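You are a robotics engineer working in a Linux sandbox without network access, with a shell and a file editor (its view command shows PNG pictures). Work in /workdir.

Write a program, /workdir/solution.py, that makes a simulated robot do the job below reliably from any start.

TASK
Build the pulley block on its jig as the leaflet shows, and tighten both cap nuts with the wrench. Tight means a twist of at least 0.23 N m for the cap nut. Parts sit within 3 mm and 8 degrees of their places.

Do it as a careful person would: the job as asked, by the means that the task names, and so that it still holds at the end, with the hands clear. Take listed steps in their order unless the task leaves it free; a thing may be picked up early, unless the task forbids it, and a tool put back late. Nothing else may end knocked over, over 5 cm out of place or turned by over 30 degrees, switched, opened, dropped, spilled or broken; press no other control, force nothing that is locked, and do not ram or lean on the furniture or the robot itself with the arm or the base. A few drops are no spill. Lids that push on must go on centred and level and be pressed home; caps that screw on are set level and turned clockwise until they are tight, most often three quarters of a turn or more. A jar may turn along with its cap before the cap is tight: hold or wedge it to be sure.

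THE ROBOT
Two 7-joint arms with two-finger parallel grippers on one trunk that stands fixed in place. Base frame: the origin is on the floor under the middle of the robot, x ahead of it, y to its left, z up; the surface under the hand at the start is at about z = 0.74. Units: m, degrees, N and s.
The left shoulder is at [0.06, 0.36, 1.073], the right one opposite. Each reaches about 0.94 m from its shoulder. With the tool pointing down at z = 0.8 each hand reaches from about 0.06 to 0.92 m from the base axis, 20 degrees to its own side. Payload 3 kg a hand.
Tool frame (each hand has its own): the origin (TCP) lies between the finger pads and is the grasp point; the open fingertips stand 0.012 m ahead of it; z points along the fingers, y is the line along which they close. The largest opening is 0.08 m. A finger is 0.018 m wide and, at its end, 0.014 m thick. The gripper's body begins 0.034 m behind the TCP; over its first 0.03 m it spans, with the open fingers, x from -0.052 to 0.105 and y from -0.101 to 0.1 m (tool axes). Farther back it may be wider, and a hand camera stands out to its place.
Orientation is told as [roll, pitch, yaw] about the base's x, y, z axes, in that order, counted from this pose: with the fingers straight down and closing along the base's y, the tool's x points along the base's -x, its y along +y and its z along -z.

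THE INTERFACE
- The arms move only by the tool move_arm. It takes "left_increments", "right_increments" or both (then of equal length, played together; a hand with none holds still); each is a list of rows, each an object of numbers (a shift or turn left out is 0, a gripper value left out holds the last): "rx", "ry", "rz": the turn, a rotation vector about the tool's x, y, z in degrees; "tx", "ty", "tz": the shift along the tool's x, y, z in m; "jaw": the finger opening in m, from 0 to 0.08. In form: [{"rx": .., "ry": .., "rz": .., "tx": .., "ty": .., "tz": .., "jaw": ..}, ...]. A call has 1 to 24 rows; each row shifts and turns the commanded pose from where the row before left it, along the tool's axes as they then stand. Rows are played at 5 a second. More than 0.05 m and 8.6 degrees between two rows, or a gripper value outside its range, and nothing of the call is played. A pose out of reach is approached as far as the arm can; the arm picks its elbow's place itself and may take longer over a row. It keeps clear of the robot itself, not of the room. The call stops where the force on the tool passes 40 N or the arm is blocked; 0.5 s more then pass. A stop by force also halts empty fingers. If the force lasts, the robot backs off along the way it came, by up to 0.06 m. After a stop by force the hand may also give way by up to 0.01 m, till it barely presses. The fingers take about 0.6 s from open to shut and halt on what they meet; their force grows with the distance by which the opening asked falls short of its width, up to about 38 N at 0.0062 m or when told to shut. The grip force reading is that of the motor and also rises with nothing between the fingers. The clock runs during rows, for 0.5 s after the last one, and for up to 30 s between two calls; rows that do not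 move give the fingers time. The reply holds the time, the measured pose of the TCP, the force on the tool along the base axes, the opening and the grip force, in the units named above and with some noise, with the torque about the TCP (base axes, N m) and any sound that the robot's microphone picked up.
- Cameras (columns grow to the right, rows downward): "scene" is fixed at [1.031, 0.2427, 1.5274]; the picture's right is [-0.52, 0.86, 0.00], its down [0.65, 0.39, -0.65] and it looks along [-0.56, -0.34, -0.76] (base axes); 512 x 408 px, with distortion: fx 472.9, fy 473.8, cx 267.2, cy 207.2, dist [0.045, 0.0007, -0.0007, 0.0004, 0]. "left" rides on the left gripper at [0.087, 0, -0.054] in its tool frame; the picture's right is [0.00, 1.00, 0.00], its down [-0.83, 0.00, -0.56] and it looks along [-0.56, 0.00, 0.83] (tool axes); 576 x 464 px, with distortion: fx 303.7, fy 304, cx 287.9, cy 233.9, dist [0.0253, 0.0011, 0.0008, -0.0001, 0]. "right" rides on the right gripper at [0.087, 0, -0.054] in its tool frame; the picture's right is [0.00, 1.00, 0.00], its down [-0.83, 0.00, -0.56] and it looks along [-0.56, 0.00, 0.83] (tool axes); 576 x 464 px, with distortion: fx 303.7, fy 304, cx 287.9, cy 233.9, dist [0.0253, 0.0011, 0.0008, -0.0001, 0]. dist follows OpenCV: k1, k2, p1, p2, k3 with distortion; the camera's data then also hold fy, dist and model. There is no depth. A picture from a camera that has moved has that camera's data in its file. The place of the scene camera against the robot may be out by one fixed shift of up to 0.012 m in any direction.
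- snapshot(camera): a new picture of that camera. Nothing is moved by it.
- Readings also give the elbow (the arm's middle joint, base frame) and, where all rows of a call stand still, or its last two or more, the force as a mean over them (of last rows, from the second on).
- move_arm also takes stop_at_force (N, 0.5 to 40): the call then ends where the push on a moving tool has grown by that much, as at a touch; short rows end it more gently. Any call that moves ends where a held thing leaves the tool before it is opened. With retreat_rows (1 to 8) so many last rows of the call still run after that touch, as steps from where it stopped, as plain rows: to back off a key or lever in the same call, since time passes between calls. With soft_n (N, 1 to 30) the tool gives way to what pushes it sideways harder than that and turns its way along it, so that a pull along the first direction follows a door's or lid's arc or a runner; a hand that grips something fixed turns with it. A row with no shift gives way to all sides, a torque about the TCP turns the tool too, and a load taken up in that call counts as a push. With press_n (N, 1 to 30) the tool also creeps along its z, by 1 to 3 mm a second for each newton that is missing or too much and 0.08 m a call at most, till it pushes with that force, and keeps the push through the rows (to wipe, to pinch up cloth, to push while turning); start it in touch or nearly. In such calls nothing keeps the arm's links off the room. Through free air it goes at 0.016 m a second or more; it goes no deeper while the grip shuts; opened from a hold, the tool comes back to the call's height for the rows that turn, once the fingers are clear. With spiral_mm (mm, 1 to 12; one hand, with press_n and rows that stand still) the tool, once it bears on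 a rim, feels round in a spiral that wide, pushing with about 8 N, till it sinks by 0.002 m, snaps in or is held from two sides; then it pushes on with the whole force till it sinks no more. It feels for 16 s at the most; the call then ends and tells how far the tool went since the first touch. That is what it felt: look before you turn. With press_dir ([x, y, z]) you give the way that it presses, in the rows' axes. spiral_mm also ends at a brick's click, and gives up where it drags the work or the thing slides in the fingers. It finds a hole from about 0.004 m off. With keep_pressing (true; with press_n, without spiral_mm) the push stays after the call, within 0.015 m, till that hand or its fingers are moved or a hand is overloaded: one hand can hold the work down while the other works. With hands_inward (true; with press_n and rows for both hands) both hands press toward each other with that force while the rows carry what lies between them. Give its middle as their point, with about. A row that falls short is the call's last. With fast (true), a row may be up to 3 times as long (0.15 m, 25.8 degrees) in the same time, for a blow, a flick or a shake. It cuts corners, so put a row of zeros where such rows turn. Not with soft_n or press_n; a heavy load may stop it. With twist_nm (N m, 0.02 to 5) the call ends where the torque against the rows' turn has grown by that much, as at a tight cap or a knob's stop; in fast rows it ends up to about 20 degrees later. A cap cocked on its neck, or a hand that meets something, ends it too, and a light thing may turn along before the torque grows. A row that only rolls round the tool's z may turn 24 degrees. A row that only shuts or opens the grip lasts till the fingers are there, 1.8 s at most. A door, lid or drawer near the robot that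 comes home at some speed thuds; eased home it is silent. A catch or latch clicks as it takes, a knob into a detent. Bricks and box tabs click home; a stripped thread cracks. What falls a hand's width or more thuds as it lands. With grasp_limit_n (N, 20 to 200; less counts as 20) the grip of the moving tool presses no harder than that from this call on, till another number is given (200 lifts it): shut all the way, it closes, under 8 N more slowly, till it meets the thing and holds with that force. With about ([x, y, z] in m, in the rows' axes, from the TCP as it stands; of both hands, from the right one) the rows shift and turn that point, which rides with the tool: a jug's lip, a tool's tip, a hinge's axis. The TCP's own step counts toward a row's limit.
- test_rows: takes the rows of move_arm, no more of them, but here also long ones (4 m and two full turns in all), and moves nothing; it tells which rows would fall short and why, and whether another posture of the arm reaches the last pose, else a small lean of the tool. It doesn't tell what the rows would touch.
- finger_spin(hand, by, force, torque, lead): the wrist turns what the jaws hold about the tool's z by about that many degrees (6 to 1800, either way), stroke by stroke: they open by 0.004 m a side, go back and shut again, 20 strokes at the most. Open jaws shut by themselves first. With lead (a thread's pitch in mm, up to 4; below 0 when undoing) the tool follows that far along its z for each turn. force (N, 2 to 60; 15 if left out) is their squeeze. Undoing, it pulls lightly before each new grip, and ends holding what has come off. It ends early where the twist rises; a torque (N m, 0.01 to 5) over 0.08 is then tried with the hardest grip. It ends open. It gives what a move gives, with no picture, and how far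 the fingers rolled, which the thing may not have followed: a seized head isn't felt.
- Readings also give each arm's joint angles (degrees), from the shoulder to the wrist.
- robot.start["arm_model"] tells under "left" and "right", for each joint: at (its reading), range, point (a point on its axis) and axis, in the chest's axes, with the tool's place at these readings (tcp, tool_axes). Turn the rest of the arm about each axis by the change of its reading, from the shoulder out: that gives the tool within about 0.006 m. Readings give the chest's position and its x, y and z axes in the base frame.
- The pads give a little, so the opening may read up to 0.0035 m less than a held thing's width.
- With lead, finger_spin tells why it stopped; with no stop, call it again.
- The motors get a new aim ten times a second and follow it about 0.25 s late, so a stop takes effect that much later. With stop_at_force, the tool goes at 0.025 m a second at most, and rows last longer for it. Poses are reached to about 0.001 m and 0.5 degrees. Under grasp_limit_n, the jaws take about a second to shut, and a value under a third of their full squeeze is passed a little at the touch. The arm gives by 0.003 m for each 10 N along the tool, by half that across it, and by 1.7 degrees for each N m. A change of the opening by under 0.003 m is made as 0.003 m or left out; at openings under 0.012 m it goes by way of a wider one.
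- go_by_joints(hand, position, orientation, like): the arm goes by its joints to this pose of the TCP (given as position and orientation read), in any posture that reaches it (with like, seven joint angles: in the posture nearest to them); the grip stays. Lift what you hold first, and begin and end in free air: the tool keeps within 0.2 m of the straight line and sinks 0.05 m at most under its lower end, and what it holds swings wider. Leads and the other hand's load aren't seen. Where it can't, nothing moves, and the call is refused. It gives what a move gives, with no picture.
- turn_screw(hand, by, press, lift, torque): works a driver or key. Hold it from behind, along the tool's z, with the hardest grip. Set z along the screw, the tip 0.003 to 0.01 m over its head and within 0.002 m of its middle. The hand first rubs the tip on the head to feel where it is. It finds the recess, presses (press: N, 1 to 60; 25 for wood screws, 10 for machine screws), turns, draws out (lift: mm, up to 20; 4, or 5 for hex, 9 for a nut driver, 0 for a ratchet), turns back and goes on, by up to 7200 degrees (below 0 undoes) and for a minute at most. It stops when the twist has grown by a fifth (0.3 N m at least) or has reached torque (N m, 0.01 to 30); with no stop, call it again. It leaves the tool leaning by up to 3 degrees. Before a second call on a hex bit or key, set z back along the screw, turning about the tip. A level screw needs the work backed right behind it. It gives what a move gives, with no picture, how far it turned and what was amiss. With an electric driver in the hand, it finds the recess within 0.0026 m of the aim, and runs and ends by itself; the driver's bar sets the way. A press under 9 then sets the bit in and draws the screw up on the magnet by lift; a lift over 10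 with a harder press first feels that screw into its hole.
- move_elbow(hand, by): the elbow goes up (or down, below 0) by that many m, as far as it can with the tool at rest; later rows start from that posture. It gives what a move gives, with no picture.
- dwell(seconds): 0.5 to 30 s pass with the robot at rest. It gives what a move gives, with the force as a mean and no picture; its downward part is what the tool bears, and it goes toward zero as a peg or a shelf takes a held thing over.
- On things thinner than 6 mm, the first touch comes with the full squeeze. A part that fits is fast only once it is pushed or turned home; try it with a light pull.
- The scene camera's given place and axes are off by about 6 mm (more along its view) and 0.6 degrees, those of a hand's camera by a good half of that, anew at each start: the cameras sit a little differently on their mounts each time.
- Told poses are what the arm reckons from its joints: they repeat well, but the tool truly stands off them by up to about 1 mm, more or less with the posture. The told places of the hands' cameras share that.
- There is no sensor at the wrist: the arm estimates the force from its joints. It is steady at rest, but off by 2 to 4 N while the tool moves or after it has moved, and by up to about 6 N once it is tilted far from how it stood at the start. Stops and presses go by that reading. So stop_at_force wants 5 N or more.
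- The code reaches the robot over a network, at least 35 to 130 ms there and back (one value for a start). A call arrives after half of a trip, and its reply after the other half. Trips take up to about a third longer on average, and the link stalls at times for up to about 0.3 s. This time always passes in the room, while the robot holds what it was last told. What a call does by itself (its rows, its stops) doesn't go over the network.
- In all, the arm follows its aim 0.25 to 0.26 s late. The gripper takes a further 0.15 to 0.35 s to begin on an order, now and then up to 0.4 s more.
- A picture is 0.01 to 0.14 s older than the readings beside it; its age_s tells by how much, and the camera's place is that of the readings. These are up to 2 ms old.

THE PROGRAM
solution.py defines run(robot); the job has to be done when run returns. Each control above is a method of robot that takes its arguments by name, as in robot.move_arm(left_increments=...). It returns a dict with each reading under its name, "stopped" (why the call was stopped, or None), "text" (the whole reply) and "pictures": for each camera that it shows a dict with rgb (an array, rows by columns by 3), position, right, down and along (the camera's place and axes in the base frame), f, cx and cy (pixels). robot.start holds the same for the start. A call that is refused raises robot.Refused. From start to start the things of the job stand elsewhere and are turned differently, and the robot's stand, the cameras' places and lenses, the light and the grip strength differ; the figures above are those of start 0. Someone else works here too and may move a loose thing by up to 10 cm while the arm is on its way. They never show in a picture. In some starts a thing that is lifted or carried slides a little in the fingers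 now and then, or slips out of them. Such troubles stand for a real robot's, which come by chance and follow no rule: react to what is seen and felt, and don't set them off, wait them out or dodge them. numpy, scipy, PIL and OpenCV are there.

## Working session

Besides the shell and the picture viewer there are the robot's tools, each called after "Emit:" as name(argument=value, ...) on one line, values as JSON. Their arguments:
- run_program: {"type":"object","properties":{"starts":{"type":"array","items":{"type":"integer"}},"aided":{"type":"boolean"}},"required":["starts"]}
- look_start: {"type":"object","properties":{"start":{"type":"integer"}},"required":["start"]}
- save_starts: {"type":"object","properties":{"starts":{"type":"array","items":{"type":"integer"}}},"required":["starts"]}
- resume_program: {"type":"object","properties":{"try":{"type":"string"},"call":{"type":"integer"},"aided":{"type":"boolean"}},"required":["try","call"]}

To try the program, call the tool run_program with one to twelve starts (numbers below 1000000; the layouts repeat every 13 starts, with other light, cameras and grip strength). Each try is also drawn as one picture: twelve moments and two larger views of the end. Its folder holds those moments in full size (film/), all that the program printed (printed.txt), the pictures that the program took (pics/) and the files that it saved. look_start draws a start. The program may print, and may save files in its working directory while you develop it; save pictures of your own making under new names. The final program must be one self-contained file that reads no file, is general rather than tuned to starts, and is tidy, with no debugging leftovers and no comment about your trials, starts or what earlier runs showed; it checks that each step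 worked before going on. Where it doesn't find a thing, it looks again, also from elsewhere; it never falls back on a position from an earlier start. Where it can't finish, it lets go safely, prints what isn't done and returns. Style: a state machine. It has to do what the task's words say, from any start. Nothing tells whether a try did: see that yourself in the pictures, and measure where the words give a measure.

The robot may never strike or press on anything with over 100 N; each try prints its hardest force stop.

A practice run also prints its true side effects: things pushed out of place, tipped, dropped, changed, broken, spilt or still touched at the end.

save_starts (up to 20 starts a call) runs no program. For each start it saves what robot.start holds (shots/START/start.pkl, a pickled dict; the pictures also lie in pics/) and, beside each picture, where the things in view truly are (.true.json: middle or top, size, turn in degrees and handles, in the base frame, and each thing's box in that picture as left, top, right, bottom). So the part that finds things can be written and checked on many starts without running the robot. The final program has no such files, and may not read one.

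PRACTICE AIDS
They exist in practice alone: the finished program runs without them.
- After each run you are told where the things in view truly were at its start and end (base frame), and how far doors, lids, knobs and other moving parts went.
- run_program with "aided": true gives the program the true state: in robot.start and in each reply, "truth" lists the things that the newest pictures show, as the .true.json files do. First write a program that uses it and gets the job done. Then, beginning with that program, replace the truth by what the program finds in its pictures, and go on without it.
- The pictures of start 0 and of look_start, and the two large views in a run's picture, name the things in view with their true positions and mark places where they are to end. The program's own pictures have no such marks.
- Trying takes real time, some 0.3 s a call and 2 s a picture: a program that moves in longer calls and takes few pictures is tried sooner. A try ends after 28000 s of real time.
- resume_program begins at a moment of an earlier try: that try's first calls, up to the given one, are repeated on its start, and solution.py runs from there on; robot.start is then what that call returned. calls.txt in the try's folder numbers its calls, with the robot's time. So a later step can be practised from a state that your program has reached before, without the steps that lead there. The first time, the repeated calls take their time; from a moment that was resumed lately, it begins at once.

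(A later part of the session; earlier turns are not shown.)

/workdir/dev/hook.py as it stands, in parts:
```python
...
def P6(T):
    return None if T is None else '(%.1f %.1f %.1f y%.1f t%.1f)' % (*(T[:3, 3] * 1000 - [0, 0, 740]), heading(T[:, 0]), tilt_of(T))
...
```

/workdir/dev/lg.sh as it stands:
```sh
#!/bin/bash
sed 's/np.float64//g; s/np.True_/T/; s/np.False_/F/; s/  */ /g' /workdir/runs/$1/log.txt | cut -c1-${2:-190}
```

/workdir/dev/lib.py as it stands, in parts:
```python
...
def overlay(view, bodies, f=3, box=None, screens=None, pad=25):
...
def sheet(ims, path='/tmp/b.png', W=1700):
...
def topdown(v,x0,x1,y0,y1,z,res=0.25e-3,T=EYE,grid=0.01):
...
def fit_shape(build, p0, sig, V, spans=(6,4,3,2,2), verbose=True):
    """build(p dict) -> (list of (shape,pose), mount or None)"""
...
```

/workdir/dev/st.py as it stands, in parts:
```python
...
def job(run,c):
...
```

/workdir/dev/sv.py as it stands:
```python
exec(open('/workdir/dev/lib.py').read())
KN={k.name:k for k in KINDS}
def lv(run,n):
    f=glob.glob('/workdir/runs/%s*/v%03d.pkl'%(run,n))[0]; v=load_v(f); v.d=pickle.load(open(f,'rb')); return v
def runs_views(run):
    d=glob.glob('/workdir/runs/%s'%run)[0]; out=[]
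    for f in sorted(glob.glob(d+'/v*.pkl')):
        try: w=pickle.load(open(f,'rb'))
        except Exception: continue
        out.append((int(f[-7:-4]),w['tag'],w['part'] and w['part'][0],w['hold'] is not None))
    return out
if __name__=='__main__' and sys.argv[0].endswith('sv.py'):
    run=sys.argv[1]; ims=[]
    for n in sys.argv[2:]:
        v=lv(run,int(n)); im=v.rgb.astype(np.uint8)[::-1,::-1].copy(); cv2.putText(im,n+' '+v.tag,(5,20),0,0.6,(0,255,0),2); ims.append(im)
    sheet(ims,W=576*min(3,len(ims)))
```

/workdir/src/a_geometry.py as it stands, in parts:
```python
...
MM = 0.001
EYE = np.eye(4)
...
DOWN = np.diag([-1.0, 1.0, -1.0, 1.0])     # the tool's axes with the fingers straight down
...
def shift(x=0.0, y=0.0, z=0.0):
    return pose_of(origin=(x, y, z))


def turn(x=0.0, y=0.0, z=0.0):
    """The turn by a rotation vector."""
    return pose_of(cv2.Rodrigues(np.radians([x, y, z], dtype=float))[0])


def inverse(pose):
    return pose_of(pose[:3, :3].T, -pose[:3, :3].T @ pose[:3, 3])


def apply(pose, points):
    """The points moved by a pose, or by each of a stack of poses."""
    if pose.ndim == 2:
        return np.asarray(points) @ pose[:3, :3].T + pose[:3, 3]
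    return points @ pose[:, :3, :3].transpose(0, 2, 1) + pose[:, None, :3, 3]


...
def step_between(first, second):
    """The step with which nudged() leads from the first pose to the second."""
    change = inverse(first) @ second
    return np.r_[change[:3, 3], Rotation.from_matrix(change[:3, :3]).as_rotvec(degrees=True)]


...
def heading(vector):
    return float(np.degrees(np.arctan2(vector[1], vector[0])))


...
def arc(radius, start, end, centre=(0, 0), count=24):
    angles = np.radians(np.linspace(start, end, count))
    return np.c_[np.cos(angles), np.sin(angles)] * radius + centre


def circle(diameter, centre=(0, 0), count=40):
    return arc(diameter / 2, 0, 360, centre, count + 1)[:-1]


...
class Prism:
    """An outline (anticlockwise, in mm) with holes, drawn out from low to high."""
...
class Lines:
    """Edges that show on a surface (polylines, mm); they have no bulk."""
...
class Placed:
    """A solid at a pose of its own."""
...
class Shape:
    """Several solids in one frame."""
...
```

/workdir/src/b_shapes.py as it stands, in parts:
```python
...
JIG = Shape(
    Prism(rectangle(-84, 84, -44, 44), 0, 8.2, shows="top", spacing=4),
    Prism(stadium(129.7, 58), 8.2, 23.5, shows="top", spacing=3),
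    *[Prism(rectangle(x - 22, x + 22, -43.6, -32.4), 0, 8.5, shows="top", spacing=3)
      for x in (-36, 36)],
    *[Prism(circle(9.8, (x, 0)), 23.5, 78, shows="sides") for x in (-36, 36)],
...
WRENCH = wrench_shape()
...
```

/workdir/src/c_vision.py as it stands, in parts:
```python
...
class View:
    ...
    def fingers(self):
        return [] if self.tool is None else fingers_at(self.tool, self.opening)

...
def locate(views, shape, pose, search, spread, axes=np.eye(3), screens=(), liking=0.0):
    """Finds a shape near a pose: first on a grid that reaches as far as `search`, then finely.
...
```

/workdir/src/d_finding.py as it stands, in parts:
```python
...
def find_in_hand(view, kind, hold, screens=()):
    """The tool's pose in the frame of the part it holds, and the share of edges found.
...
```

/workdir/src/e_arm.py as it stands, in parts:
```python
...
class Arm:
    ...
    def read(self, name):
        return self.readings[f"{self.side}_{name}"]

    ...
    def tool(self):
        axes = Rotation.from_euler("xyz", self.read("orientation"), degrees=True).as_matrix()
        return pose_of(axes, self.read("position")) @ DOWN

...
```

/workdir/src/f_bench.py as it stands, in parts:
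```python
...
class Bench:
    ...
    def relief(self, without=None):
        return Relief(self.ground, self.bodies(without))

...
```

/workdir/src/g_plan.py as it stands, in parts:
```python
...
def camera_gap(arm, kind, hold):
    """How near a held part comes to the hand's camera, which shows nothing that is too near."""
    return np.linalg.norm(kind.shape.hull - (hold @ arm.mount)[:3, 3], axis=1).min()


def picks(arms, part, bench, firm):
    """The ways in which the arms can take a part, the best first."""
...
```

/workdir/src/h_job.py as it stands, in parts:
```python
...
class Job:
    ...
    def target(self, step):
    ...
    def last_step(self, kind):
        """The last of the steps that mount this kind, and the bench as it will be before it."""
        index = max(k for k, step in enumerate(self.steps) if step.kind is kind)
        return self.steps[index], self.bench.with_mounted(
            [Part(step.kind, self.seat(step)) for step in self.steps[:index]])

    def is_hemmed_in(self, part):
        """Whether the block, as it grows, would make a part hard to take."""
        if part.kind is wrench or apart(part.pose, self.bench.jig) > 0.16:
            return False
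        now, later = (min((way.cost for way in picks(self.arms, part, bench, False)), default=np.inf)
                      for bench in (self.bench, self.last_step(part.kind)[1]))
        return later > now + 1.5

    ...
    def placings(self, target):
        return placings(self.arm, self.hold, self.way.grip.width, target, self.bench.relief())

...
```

View /tmp/b.png

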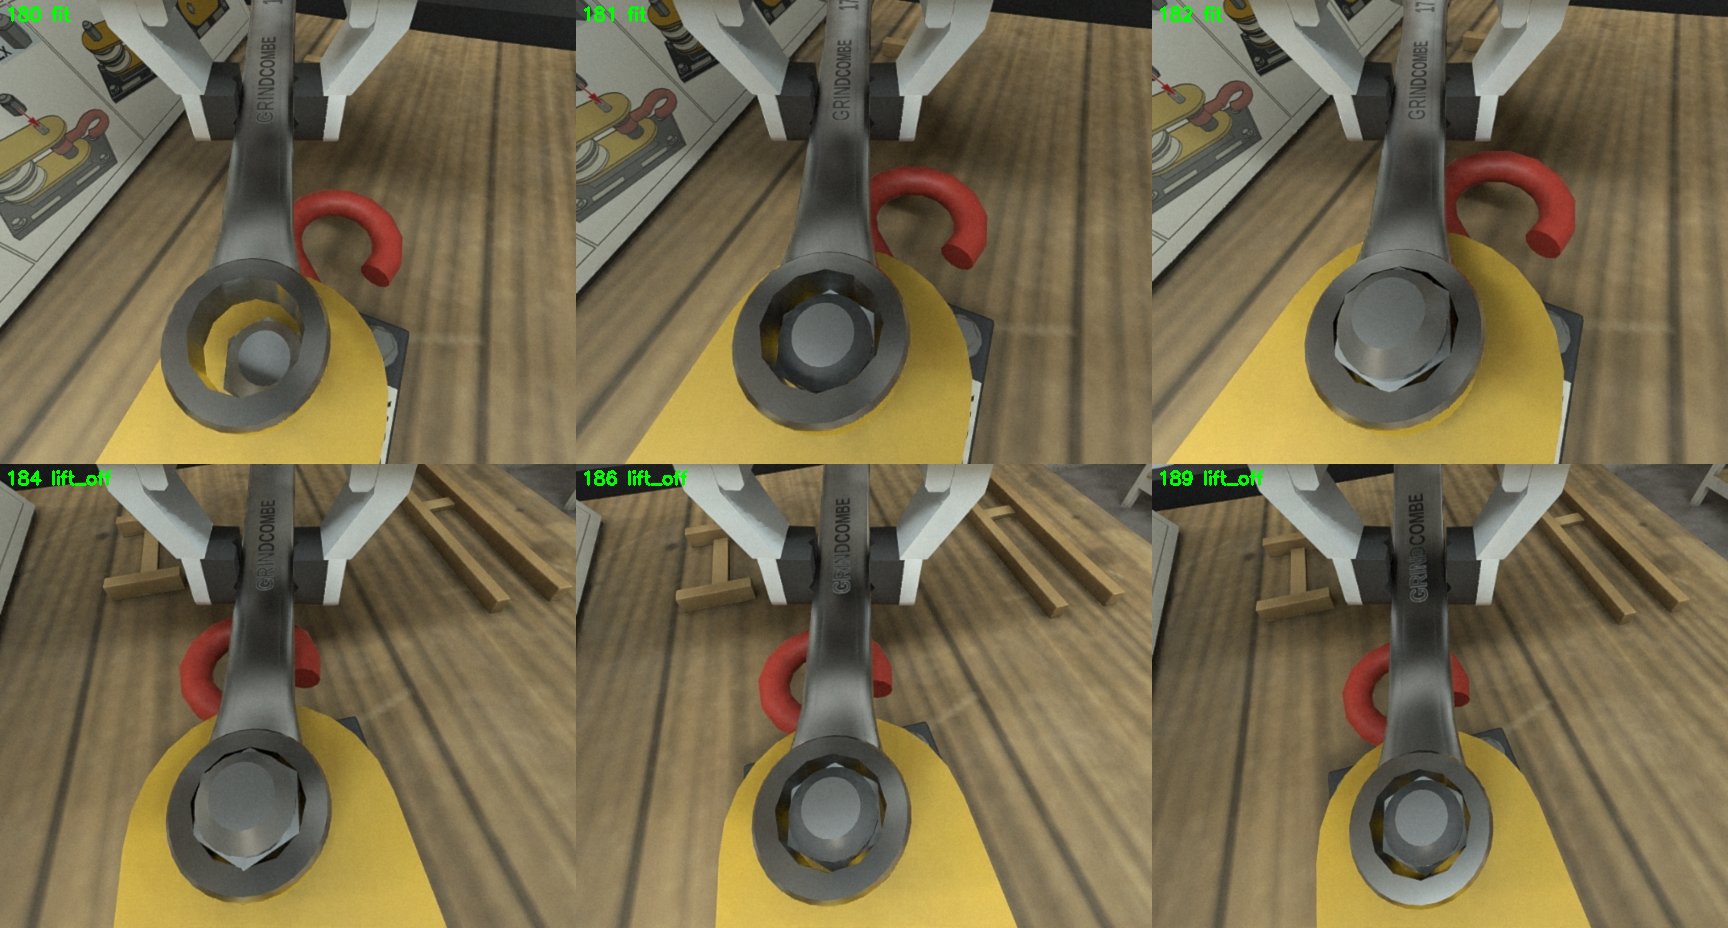

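```bash
cd /workdir; cat > /tmp/t.py <<'E'
exec(open('/workdir/dev/st.py').read())
ims=[]
for run,n in (('023_start5',179),('023_start5',180),('023_start5',181),('023_start5',182),('021_start12',141),('021_start12',142),('021_start2',125),('021_start2',126)):
    v=lv(run,n); d=v.d
    hold=d['hold']; scr=[(JIG,d['jig'])]+[(KN[k].shape,p) for k,p in d['mounted']]
    h2,sh=find_in_hand(v,wrench,hold,scr); print(n,sh,step_between(EYE,inverse(h2))*[1e3,1e3,1e3,1,1,1])
    ims.append(overlay(v,[(WRENCH,v.tool@inverse(hold)),(WRENCH,v.tool@inverse(h2))],2,box=(205,15,415,464),screens=scr+v.fingers()))
sheet(ims,W=1700)
E
python /tmp/t.py
```

```text
179 0.6000864621997397 [  72.1981   -0.1478    2.3798    0.9126 -179.5488   -2.7235]
180 0.5467876505146705 [  72.2043   -0.2439    2.1771    1.0433 -179.6626   -2.8504]
181 0.34479802531952286 [  72.2971   -0.0302    0.0382    1.3205 -178.5801   -5.2404]
182 0.5238631728453491 [ 72.5532  -0.3876  -2.0335  -1.2089 178.6127   5.9752]
141 0.4837899625304059 [  71.013    -0.3734  -10.4074   -1.2349 -163.4798   -0.6619]
142 0.4646217566704067 [  70.947    -0.5037  -10.7127   -1.3984 -163.3149   -0.6543]
125 0.5643343306937079 [  72.4207   -0.0847    2.0519    0.9664 -179.373    -2.7837]
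126 0.56823591592266 [  72.4233   -0.0606    1.5924    1.0354 -179.2863   -3.449 ]
```

View /tmp/b.png

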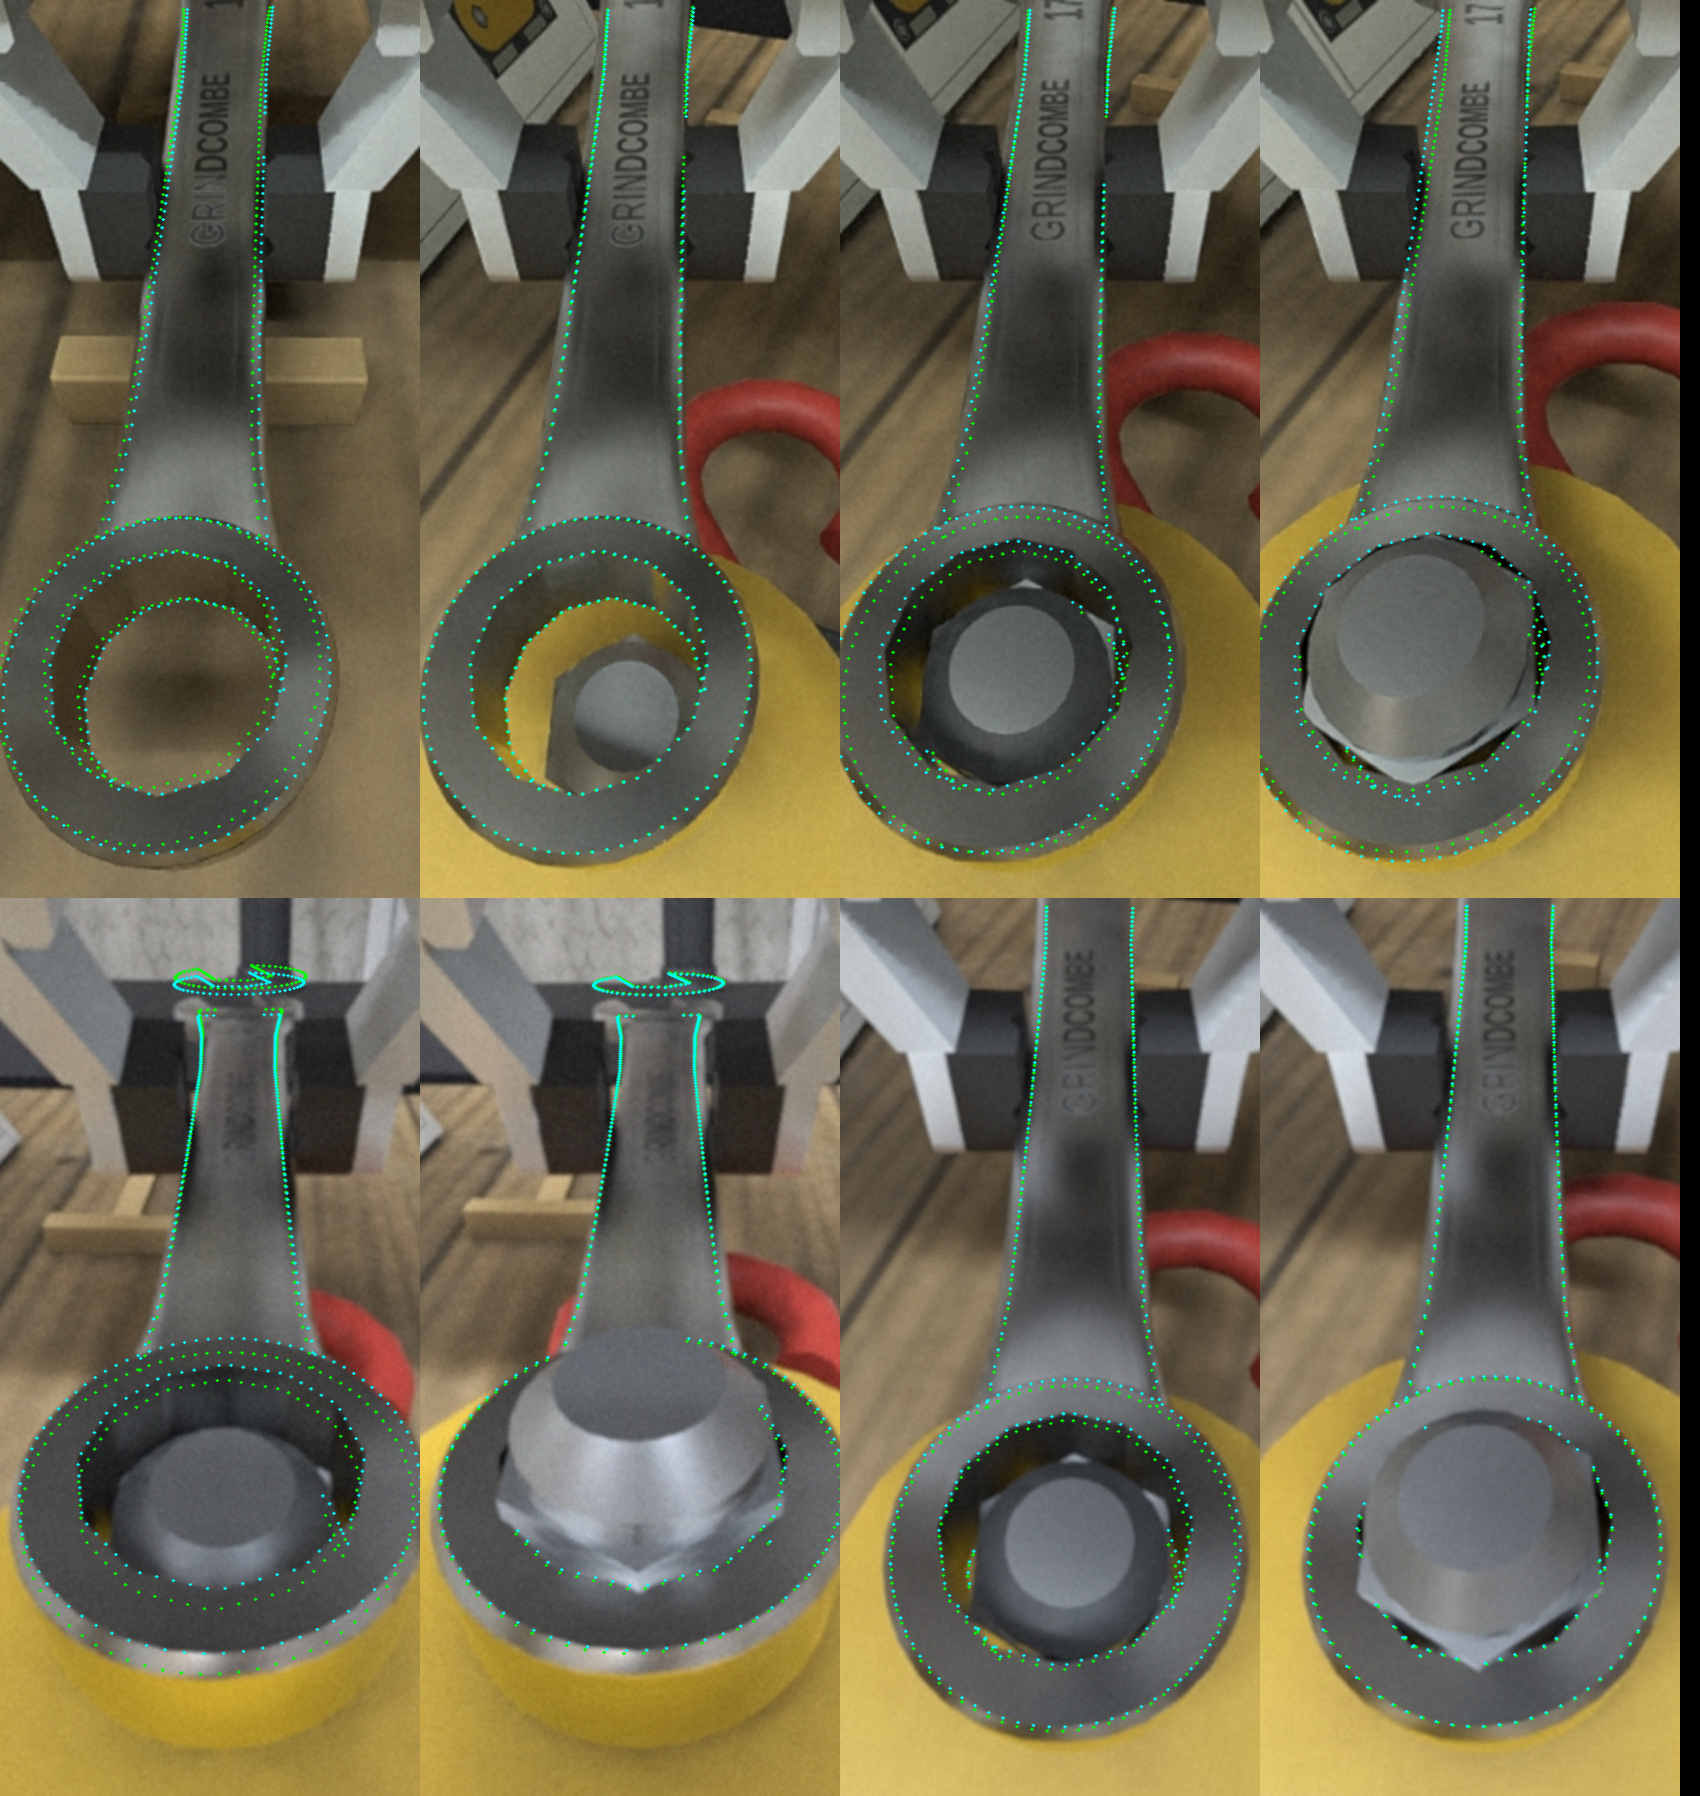

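```bash
cd /workdir; bash dev/lg.sh 023_start8 260 | head -12; cat > /tmp/t.py <<'E'
exec(open('/workdir/dev/st.py').read())
j=job('023_start8',40); b=j.bench
for p in b.loose:
    if p.kind is nut:
        print(P6(p.pose), j.is_hemmed_in(p))
        for bench in (b,j.last_step(nut)[1]):
            W=picks(j.arms,p,bench,False); print(len(W),[(w.arm.side[0],P6(w.tool),round(w.cost,1),w.grip.width) for w in W[:3]])
E
python /tmp/t.py; python dev/sv.py 023_start8 113 114 115
```

```text
PREPARE call 0 t0 v0
 cal [ 3.77 -0.84 -2.83 -0.21 0.3 -0.14] (639.7 -129.9 0.0 y-179.9 t0.0) 0.78
 cal [ 1.73 1.12 -1.39 -0.14 -0.02 0.34] (639.4 -129.4 0.0 y179.9 t0.0) 0.79
SURVEY call 24 t58 v9
 loose [('late', 339, 36), ('ench', 383, -189), ('hook', 485, -87), ('eave', 707, -4), ('eave', 870, -129), ('disc', 398, -77), ('eeve', 695, -75), ('llar', 559, -53), ('llar', 797, -32), (' nut', 781, 34), (' nut', 622, -63)]
 cpu 33.58 MB 678
INSPECT sleeve call 40 t87 v17
 seen v19 [('(694.2 -75.5 0.1 y-0.0 t0.3)', 'true[1, -1, 0] y-53.0 t0')]
 plan ('right', '(694.3 -75.4 30.1 y-120.0 t180.0)', (0.0), T) 
PICK sleeve call 46 t131 v20
 refine v20 [ 0. 0.04 -0.02] [ 0.03 -0.01 0. ] sh 0.68 true[1, -1, 0] y-53.0 t0
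 feel short 0.76 (694.0 -75.4 30.4 y-120.3 t179.9) [-0.3 -0.2 2.2]
(779.1 45.0 8.6 y10.1 t90.0) False
164 [('l', '(780.9 35.1 13.6 y100.1 t180.0)', np.float64(2.1), 0.019), ('l', '(780.8 35.8 14.6 y100.1 t172.5)', np.float64(2.3), 0.019), ('l', '(780.6 36.4 15.4 y100.1 t165.0)', np.float64(2.6), 0.019)]
164 [('l', '(780.9 35.1 13.6 y100.1 t180.0)', np.float64(2.1), 0.019), ('l', '(780.8 35.8 14.6 y100.1 t172.5)', np.float64(2.3), 0.019), ('l', '(780.6 36.4 15.4 y100.1 t165.0)', np.float64(2.6), 0.019)]
(615.3 -71.7 8.5 y143.0 t89.9) False
40 [('r', '(622.8 -61.7 18.7 y-127.0 t150.0)', np.float64(4.1), 0.019), ('l', '(622.8 -61.7 18.7 y-127.0 t150.0)', np.float64(4.2), 0.019), ('l', '(621.6 -62.3 18.8 y51.1 t163.5)', np.float64(4.5), 0.019)]
2 [('r', '(622.7 -61.0 18.4 y-132.3 t141.9)', np.float64(5.6), 0.019), ('l', '(622.7 -61.0 18.4 y-132.3 t141.9)', np.float64(5.6), 0.019)]
```

View /tmp/b.png

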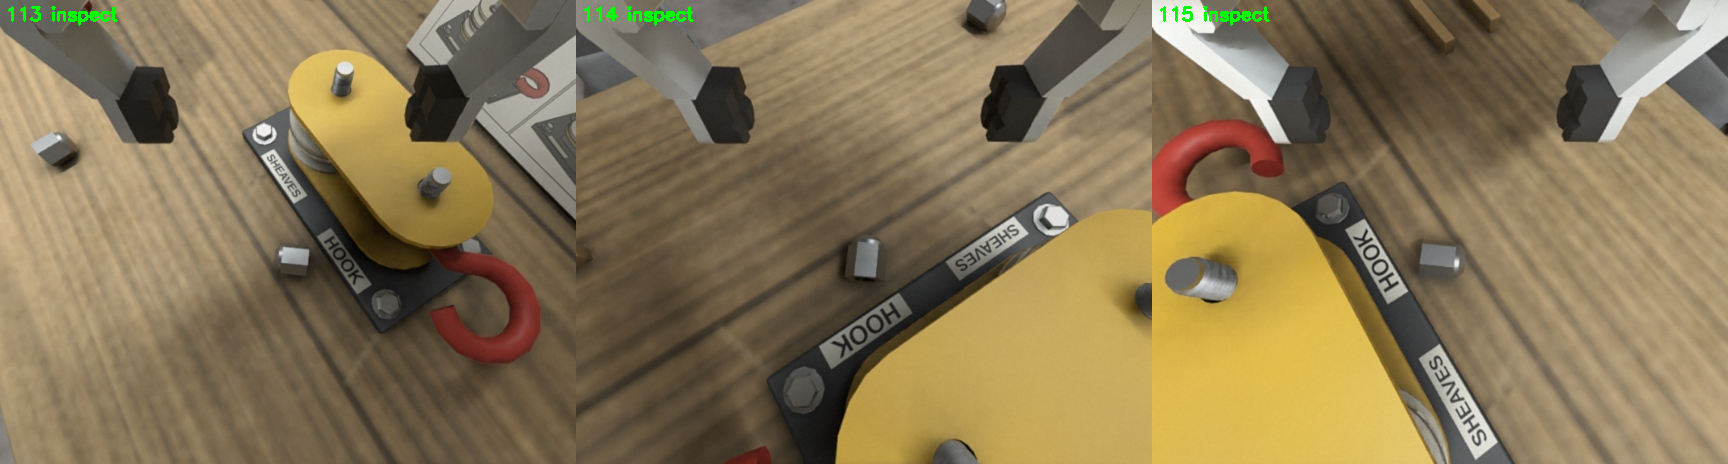

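```bash
cd /workdir; cat > /tmp/t.py <<'E'
exec(open('/workdir/dev/st.py').read())
for run,c,pose in (('023_start8',636,shift(.661,-.036,.7457)@turn(z=180)@shift(-.072)),('023_start0',369,shift(.721,-.047,.7457)@turn(z=150))):
    j=job(run,c); b=j.bench
    part=b.loose[0]; part.pose=pose
    T=j.target(j.steps[0]); print(P6(b.jig),P6(b.leaflet),[P6(n.pose) for n in j.nuts.values()],P6(pose))
    t=time.time(); W=picks(j.arms,part,b,True); print(len(W),time.time()-t)
    rel=b.relief(without=part)
    for w in W: print(w.arm.side,P6(w.tool),round(w.cost,1),[(round(c,1),P6(p)) for c,p,l in placings(w.arm,inverse(part.pose)@w.tool,w.grip.width,T,rel)])
    for arm in j.arms:
      for pitch in (-30,-15,-7.5,0,7.5,15,30):
        hold=shift(.072)@turn(z=180)@DOWN@turn(y=pitch)@shift(z=-0.008)
        print(arm.side,pitch,round(camera_gap(arm,wrench,hold)*1e3),[(round(float(c),1),round(heading(p[:,0]))) for c,p,l in placings(arm,hold,.0175,T,rel)])
E
python /tmp/t.py | sed 's/np.float64//g'
```

```text
(639.4 -129.4 0.0 y179.9 t0.0) (515.5 -235.6 0.0 y178.1 t0.0) ['(675.4 -129.5 64.5 y175.1 t0.0)', '(603.4 -129.4 64.5 y161.5 t0.0)'] (733.0 -36.0 5.7 y180.0 t0.0)
0 0.06160378456115723
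left -30 5 [(1.5, 101), (1.6, 161)]
left -15 31 [(0.7, 161), (0.7, 101), (1.1, -139)]
left -7.5 44 [(0.4, 161), (0.4, 101), (0.5, -139)]
left 0 56 [(0.0, 161), (0.0, 101), (0.0, -139)]
left 7.5 68 [(0.4, 161), (0.4, 101), (0.4, -139)]
left 15 80 [(0.7, 161), (0.7, 101), (0.8, -139)]
left 30 98 []
right -30 5 []
right -15 31 [(0.8, -139)]
right -7.5 44 [(0.4, -139), (0.9, 161)]
right 0 56 [(0.0, -139), (0.1, 161)]
right 7.5 68 [(0.4, -139), (0.5, 161)]
right 15 80 [(0.7, -139), (0.9, 161)]
right 30 97 []
(640.1 -130.4 0.0 y-180.0 t0.0) (617.2 -250.1 0.0 y175.2 t0.0) ['(676.1 -130.4 64.5 y-168.9 t0.0)', '(604.1 -130.4 64.5 y155.4 t0.0)'] (721.0 -47.0 5.7 y150.0 t0.0)
4 0.06849288940429688
right (656.5 -9.8 15.5 y-30.0 t150.0) 2.7 [((1.5), '(604.1 -130.4 72.5 y155.4 t0.0)'), ((1.5), '(604.1 -130.4 72.5 y95.4 t0.0)')]
right (656.0 -9.5 15.2 y-30.0 t142.5) 3.0 [((1.9), '(604.1 -130.4 72.5 y155.4 t0.0)'), ((1.9), '(604.1 -130.4 72.5 y95.4 t0.0)')]
left (656.5 -9.8 15.5 y-30.0 t150.0) 3.6 [((1.5), '(604.1 -130.4 72.5 y-144.6 t0.0)')]
left (656.0 -9.5 15.2 y-30.0 t142.5) 4.0 [((1.9), '(604.1 -130.4 72.5 y-144.6 t0.0)')]
left -30 6 [(1.5, 95)]
left -15 26 [(0.7, 155), (0.7, 95), (0.9, -145)]
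left -7.5 38 [(0.4, 155), (0.4, 95), (0.4, -145)]
left 0 50 [(0.0, 155), (0.0, -145), (0.0, 95)]
left 7.5 62 [(0.4, 155), (0.4, -145), (0.4, 95)]
left 15 73 [(0.7, 155), (0.7, -145)]
left 30 87 []
right -30 5 []
right -15 30 [(0.8, -145)]
right -7.5 43 [(0.4, -145)]
right 0 55 [(0.0, -145), (0.3, 155)]
right 7.5 67 [(0.4, -145), (0.7, 155)]
right 15 79 [(0.7, -145), (1.0, 155)]
right 30 96 []
```

```bash
cd /workdir; cat > /tmp/t.py <<'E'
exec(open('/workdir/dev/st.py').read())
ims=[]
for run,n in (('023_start5',180),('021_start2',124),('021_start2',130),('021_start12',140)):
    v=lv(run,n); d=v.d
    h2,sh=find_in_hand(v,wrench,d['hold'])
    ims.append(topdown(v,-0.018,0.122,-0.018,0.018,0.0,res=0.085e-3,T=v.tool@inverse(h2),grid=0.005))
sheet(ims,W=1700)
E
python /tmp/t.py
```

```text
(no output)
```

View /tmp/b.png

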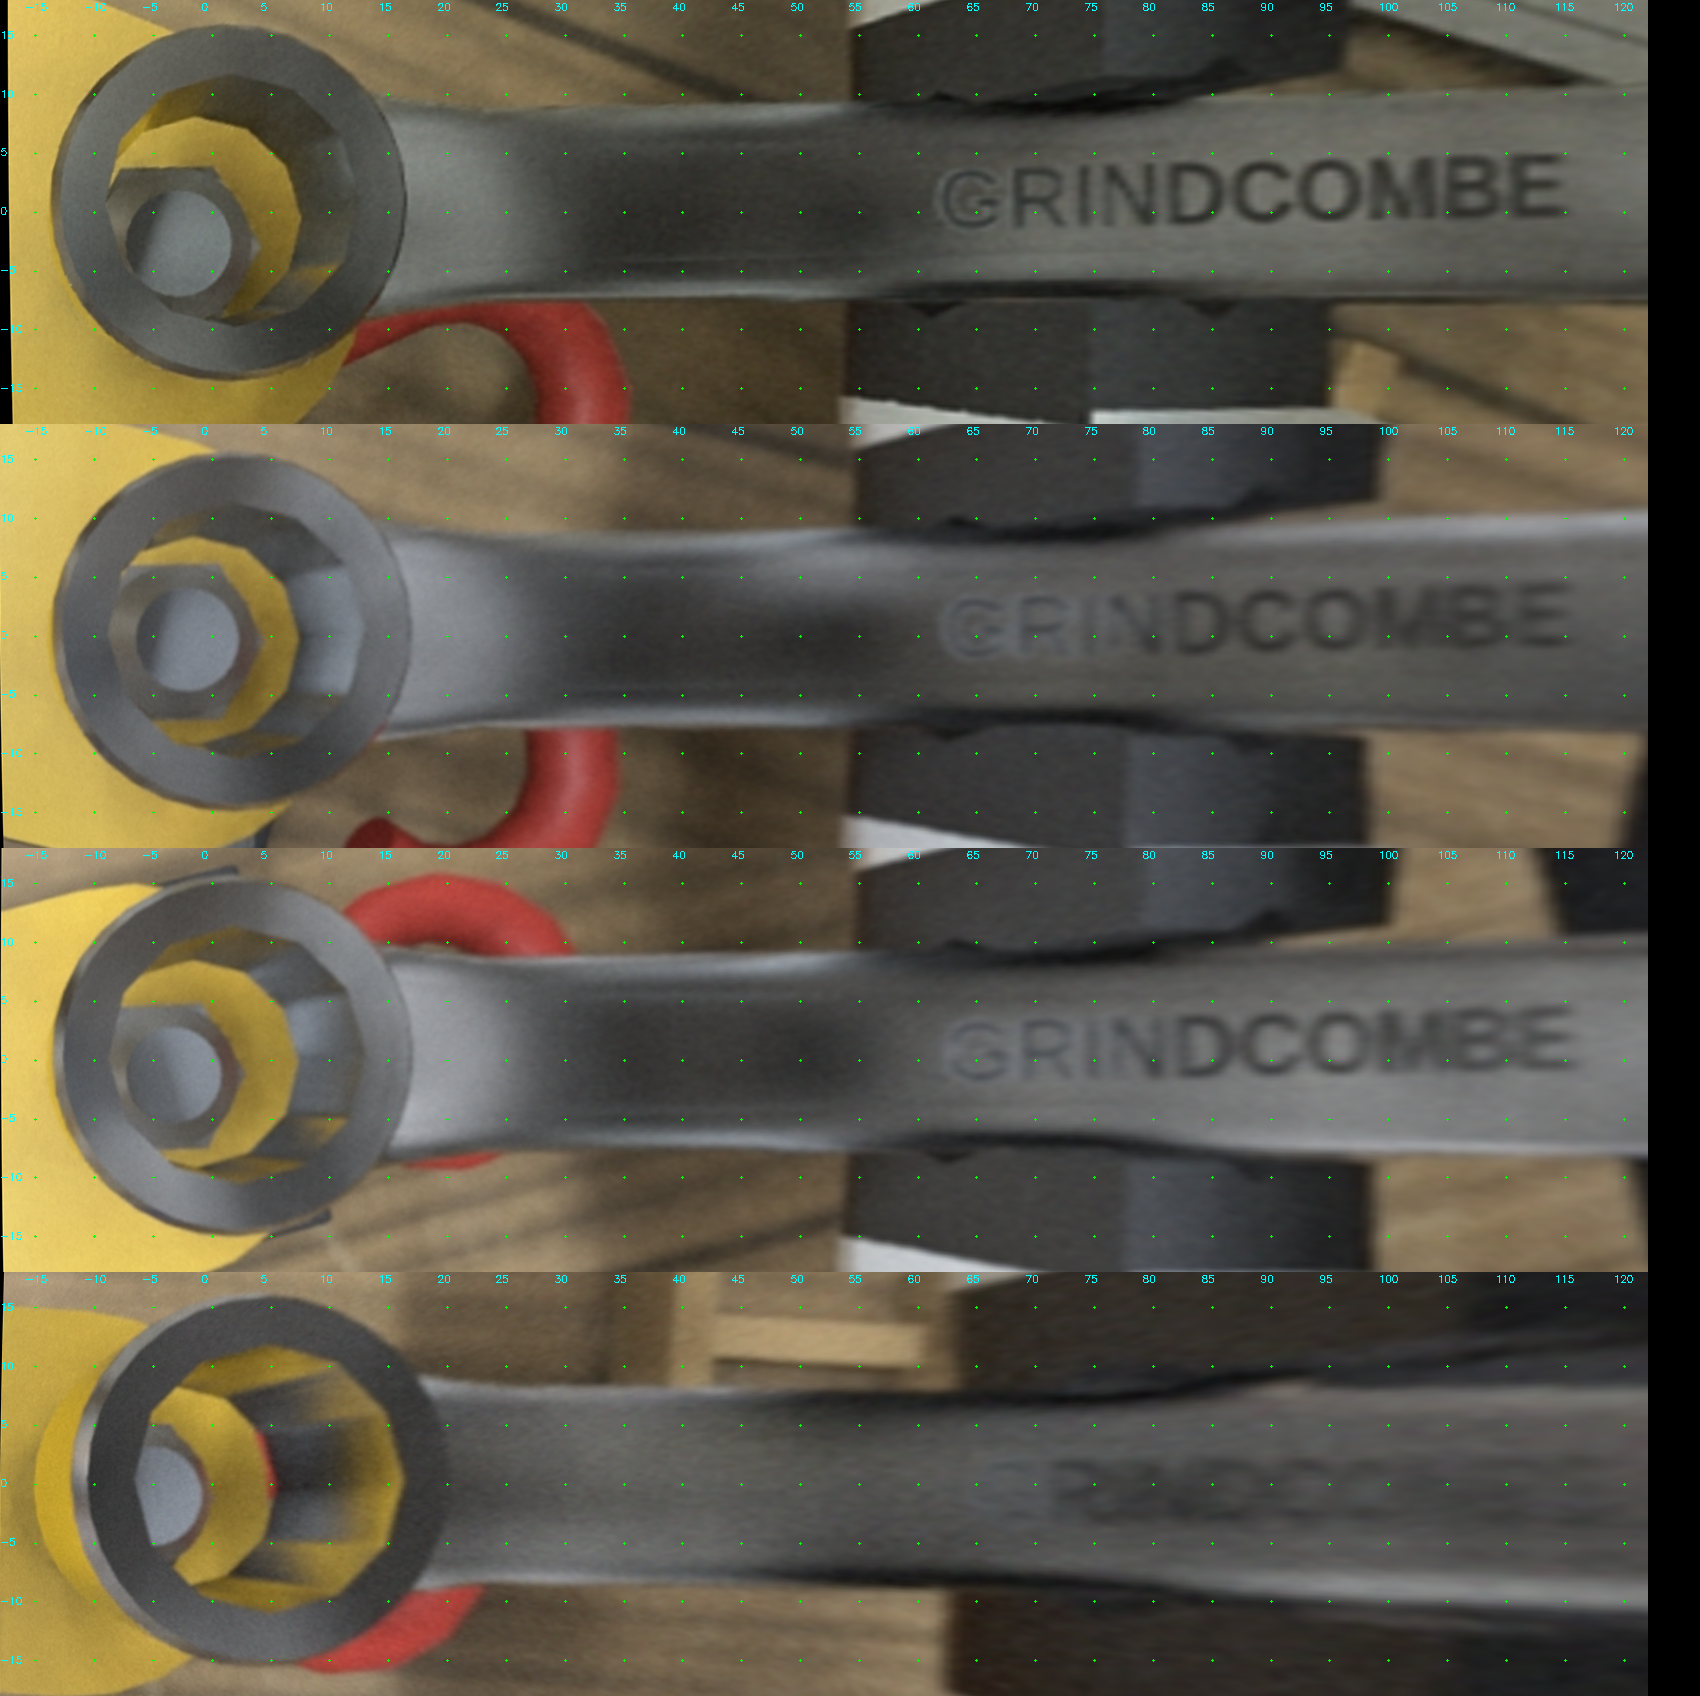

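```bash
cd /workdir; cat > /tmp/t.py <<'E'
exec(open('/workdir/dev/st.py').read())
def make(p):
    along=np.array([12,25,40,60,110,140,165]); half=np.array([p['w%d'%k] for k in range(7)])/2
    handle=np.vstack([np.c_[along,-half],np.c_[along,half][::-1]])
    slot=[[17.1,-8.6],[-3.3,-8.6],[-7.3,0],[-3.3,8.6],[17.1,8.6]]
    head=Prism(np.vstack([arc(19.1,50,310),slot]),0,7.7,shows="top")
    socket=arc(p['S']/2,0,360,count=13)
    return Shape(Prism(circle(p['D']),-5.1,6,[socket[:-1]],shows="top",spacing=1.001),
        Lines(np.c_[socket,np.full(13,p['zb'])]),
        Prism(circle(p['D2']),p['z2']-1,p['z2'],[circle(22)],shows="top",spacing=1.003),
        Prism(handle,-2.6,p['zh'],shows="top"),Placed(head,shift(182.3*MM)@turn(z=17.6)))
p=dict(w0=18.6,w1=16.2,w2=15.9,w3=16.0,w4=17.2,w5=19.8,w6=24.5,D=26.2,S=19.35,zb=-5.1,D2=27.7,z2=4.3,zh=1.0)
L=[('023_start5',179),('023_start5',180),('021_start2',123),('021_start2',124),('021_start2',130),('021_start2',131),('021_start12',139),('021_start12',140),('021_start12',146),('021_start12',147),('021_start12',160),('023_start8',238)]
V=[lv(*a) for a in L]
for v in V: v.pose=v.tool@inverse(v.d['hold'])
def fitv(v,S):
    return locate([v],S,v.pose,[0,MM,0,0,0,1.5],[1.5*MM,1*MM,MM,1.5,1.5,1],v.tool[:3,:3])
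print('old',[round(fitv(v,WRENCH)[1],2) for v in V])
for it in range(3):
    S=make(p); r=[fitv(v,S) for v in V]; print([round(x[1],2) for x in r])
    for v,x in zip(V,r): v.pose=x[0]
    p=fit_shape(lambda q:([(make(q),lambda v:v.pose)],None),p,{'*':0.5,'zh':0.01,'D':0.05},V,spans=(3,2))
S=make(p)
for v in V:
    t=[t for t in v.truth if 'wrench' in t['name']][0]; c=apply(v.pose,np.mean(S.bounds,0))
    print(np.round(step_between(v.tool@inverse(v.d['hold']),v.pose)*[1e3,1e3,1e3,1,1,1],1),P6(v.pose),np.round((t['centre']-c)*1e3),t['yaw'],t['tilt'])
sheet([overlay(v,[(S,v.pose)],2,box=(205,15,415,464)) for v in V[1:12:3]],W=1700)
E
python /tmp/t.py
```

```text
old [0.6, 0.55, 0.59, 0.54, 0.6, 0.51, 0.49, 0.53, 0.48, 0.46, 0.51, 0.61]
[0.59, 0.61, 0.58, 0.55, 0.58, 0.52, 0.48, 0.54, 0.43, 0.49, 0.61, 0.66]
{'w0': 18.63, 'w1': 16.0, 'w2': 16.07, 'w3': 16.25, 'w4': 17.62, 'w5': 19.26, 'w6': 24.35, 'D': 26.17, 'S': 19.32, 'zb': -5.15, 'D2': 27.71, 'z2': 4.74, 'zh': 1.0} share 0.57 rms 0.29
[0.64, 0.64, 0.64, 0.58, 0.63, 0.53, 0.52, 0.56, 0.48, 0.51, 0.64, 0.69]
{'w0': 18.55, 'w1': 15.93, 'w2': 16.27, 'w3': 16.23, 'w4': 17.75, 'w5': 19.19, 'w6': 24.25, 'D': 26.15, 'S': 19.29, 'zb': -5.14, 'D2': 27.74, 'z2': 4.85, 'zh': 1.0} share 0.59 rms 0.28
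[0.65, 0.64, 0.65, 0.6, 0.64, 0.52, 0.53, 0.58, 0.5, 0.5, 0.63, 0.69]
{'w0': 18.52, 'w1': 15.92, 'w2': 16.37, 'w3': 16.19, 'w4': 17.8, 'w5': 19.1, 'w6': 24.18, 'D': 26.13, 'S': 19.29, 'zb': -5.14, 'D2': 27.74, 'z2': 4.9, 'zh': 1.0} share 0.59 rms 0.27
[-0.4 -0.8  0.7 -0.5 -0.8  0.4] (479.7 -188.2 26.7 y-179.4 t1.6) [-1. -2. -2.] -179.0 2
[ 0.  -0.1  0.1  0.  -0.6  0.5] (604.1 -130.7 94.4 y-157.7 t0.8) [-1. -2. -3.] -157.0 1
[-0.4  0.2  0.3 -0.9 -0.9 -0.2] (478.5 -91.2 25.8 y179.2 t1.6) [-0. -1. -2.] 180.0 2
[ 0.  -0.   0.1  0.  -0.6  0.5] (604.1 -29.9 94.6 y-165.4 t0.8) [ 0. -2. -1.] -165.0 0
[ 0.   0.   0.1  0.1 -0.5  0.6] (603.8 -30.8 99.6 y165.7 t1.3) [-0. -1. -2.] 166.0 1
[-0.1  0.1  0.1 -0.2  0.3  0.6] (675.8 -30.7 95.4 y21.5 t0.6) [0. 1. 0.] 22.0 0
[-0.4 -0.1 -0.9 -0.  -0.6 -0.1] (621.2 185.6 17.2 y-150.6 t0.1) [ 1. -2. -3.] -150.0 1
[-0.2 -0.1  0.3 -0.   0.4 -0.2] (553.6 19.8 94.7 y-176.8 t0.3) [-0. -2. -2.] -176.0 1
[ 0.1  0.   0.   0.2 -0.6  0.4] (553.1 19.5 98.8 y156.4 t0.5) [-1. -1. -1.] 157.0 1
[ 0.   0.1  0.  -0.1 -0.4  0.7] (625.9 20.2 95.2 y-0.3 t0.3) [-0.  0. -2.] 0.0 0
[-0.7 -0.1 -0.1  0.6 -0.1 -0.2] (620.6 185.9 17.3 y-150.6 t0.4) [ 1. -2. -2.] -150.0 1
[-0.1 -0.1  0.3 -0.2  0.   0. ] (733.0 -39.6 19.7 y-180.0 t0.3) [ 0. -1. -2.] -179.0 1
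```

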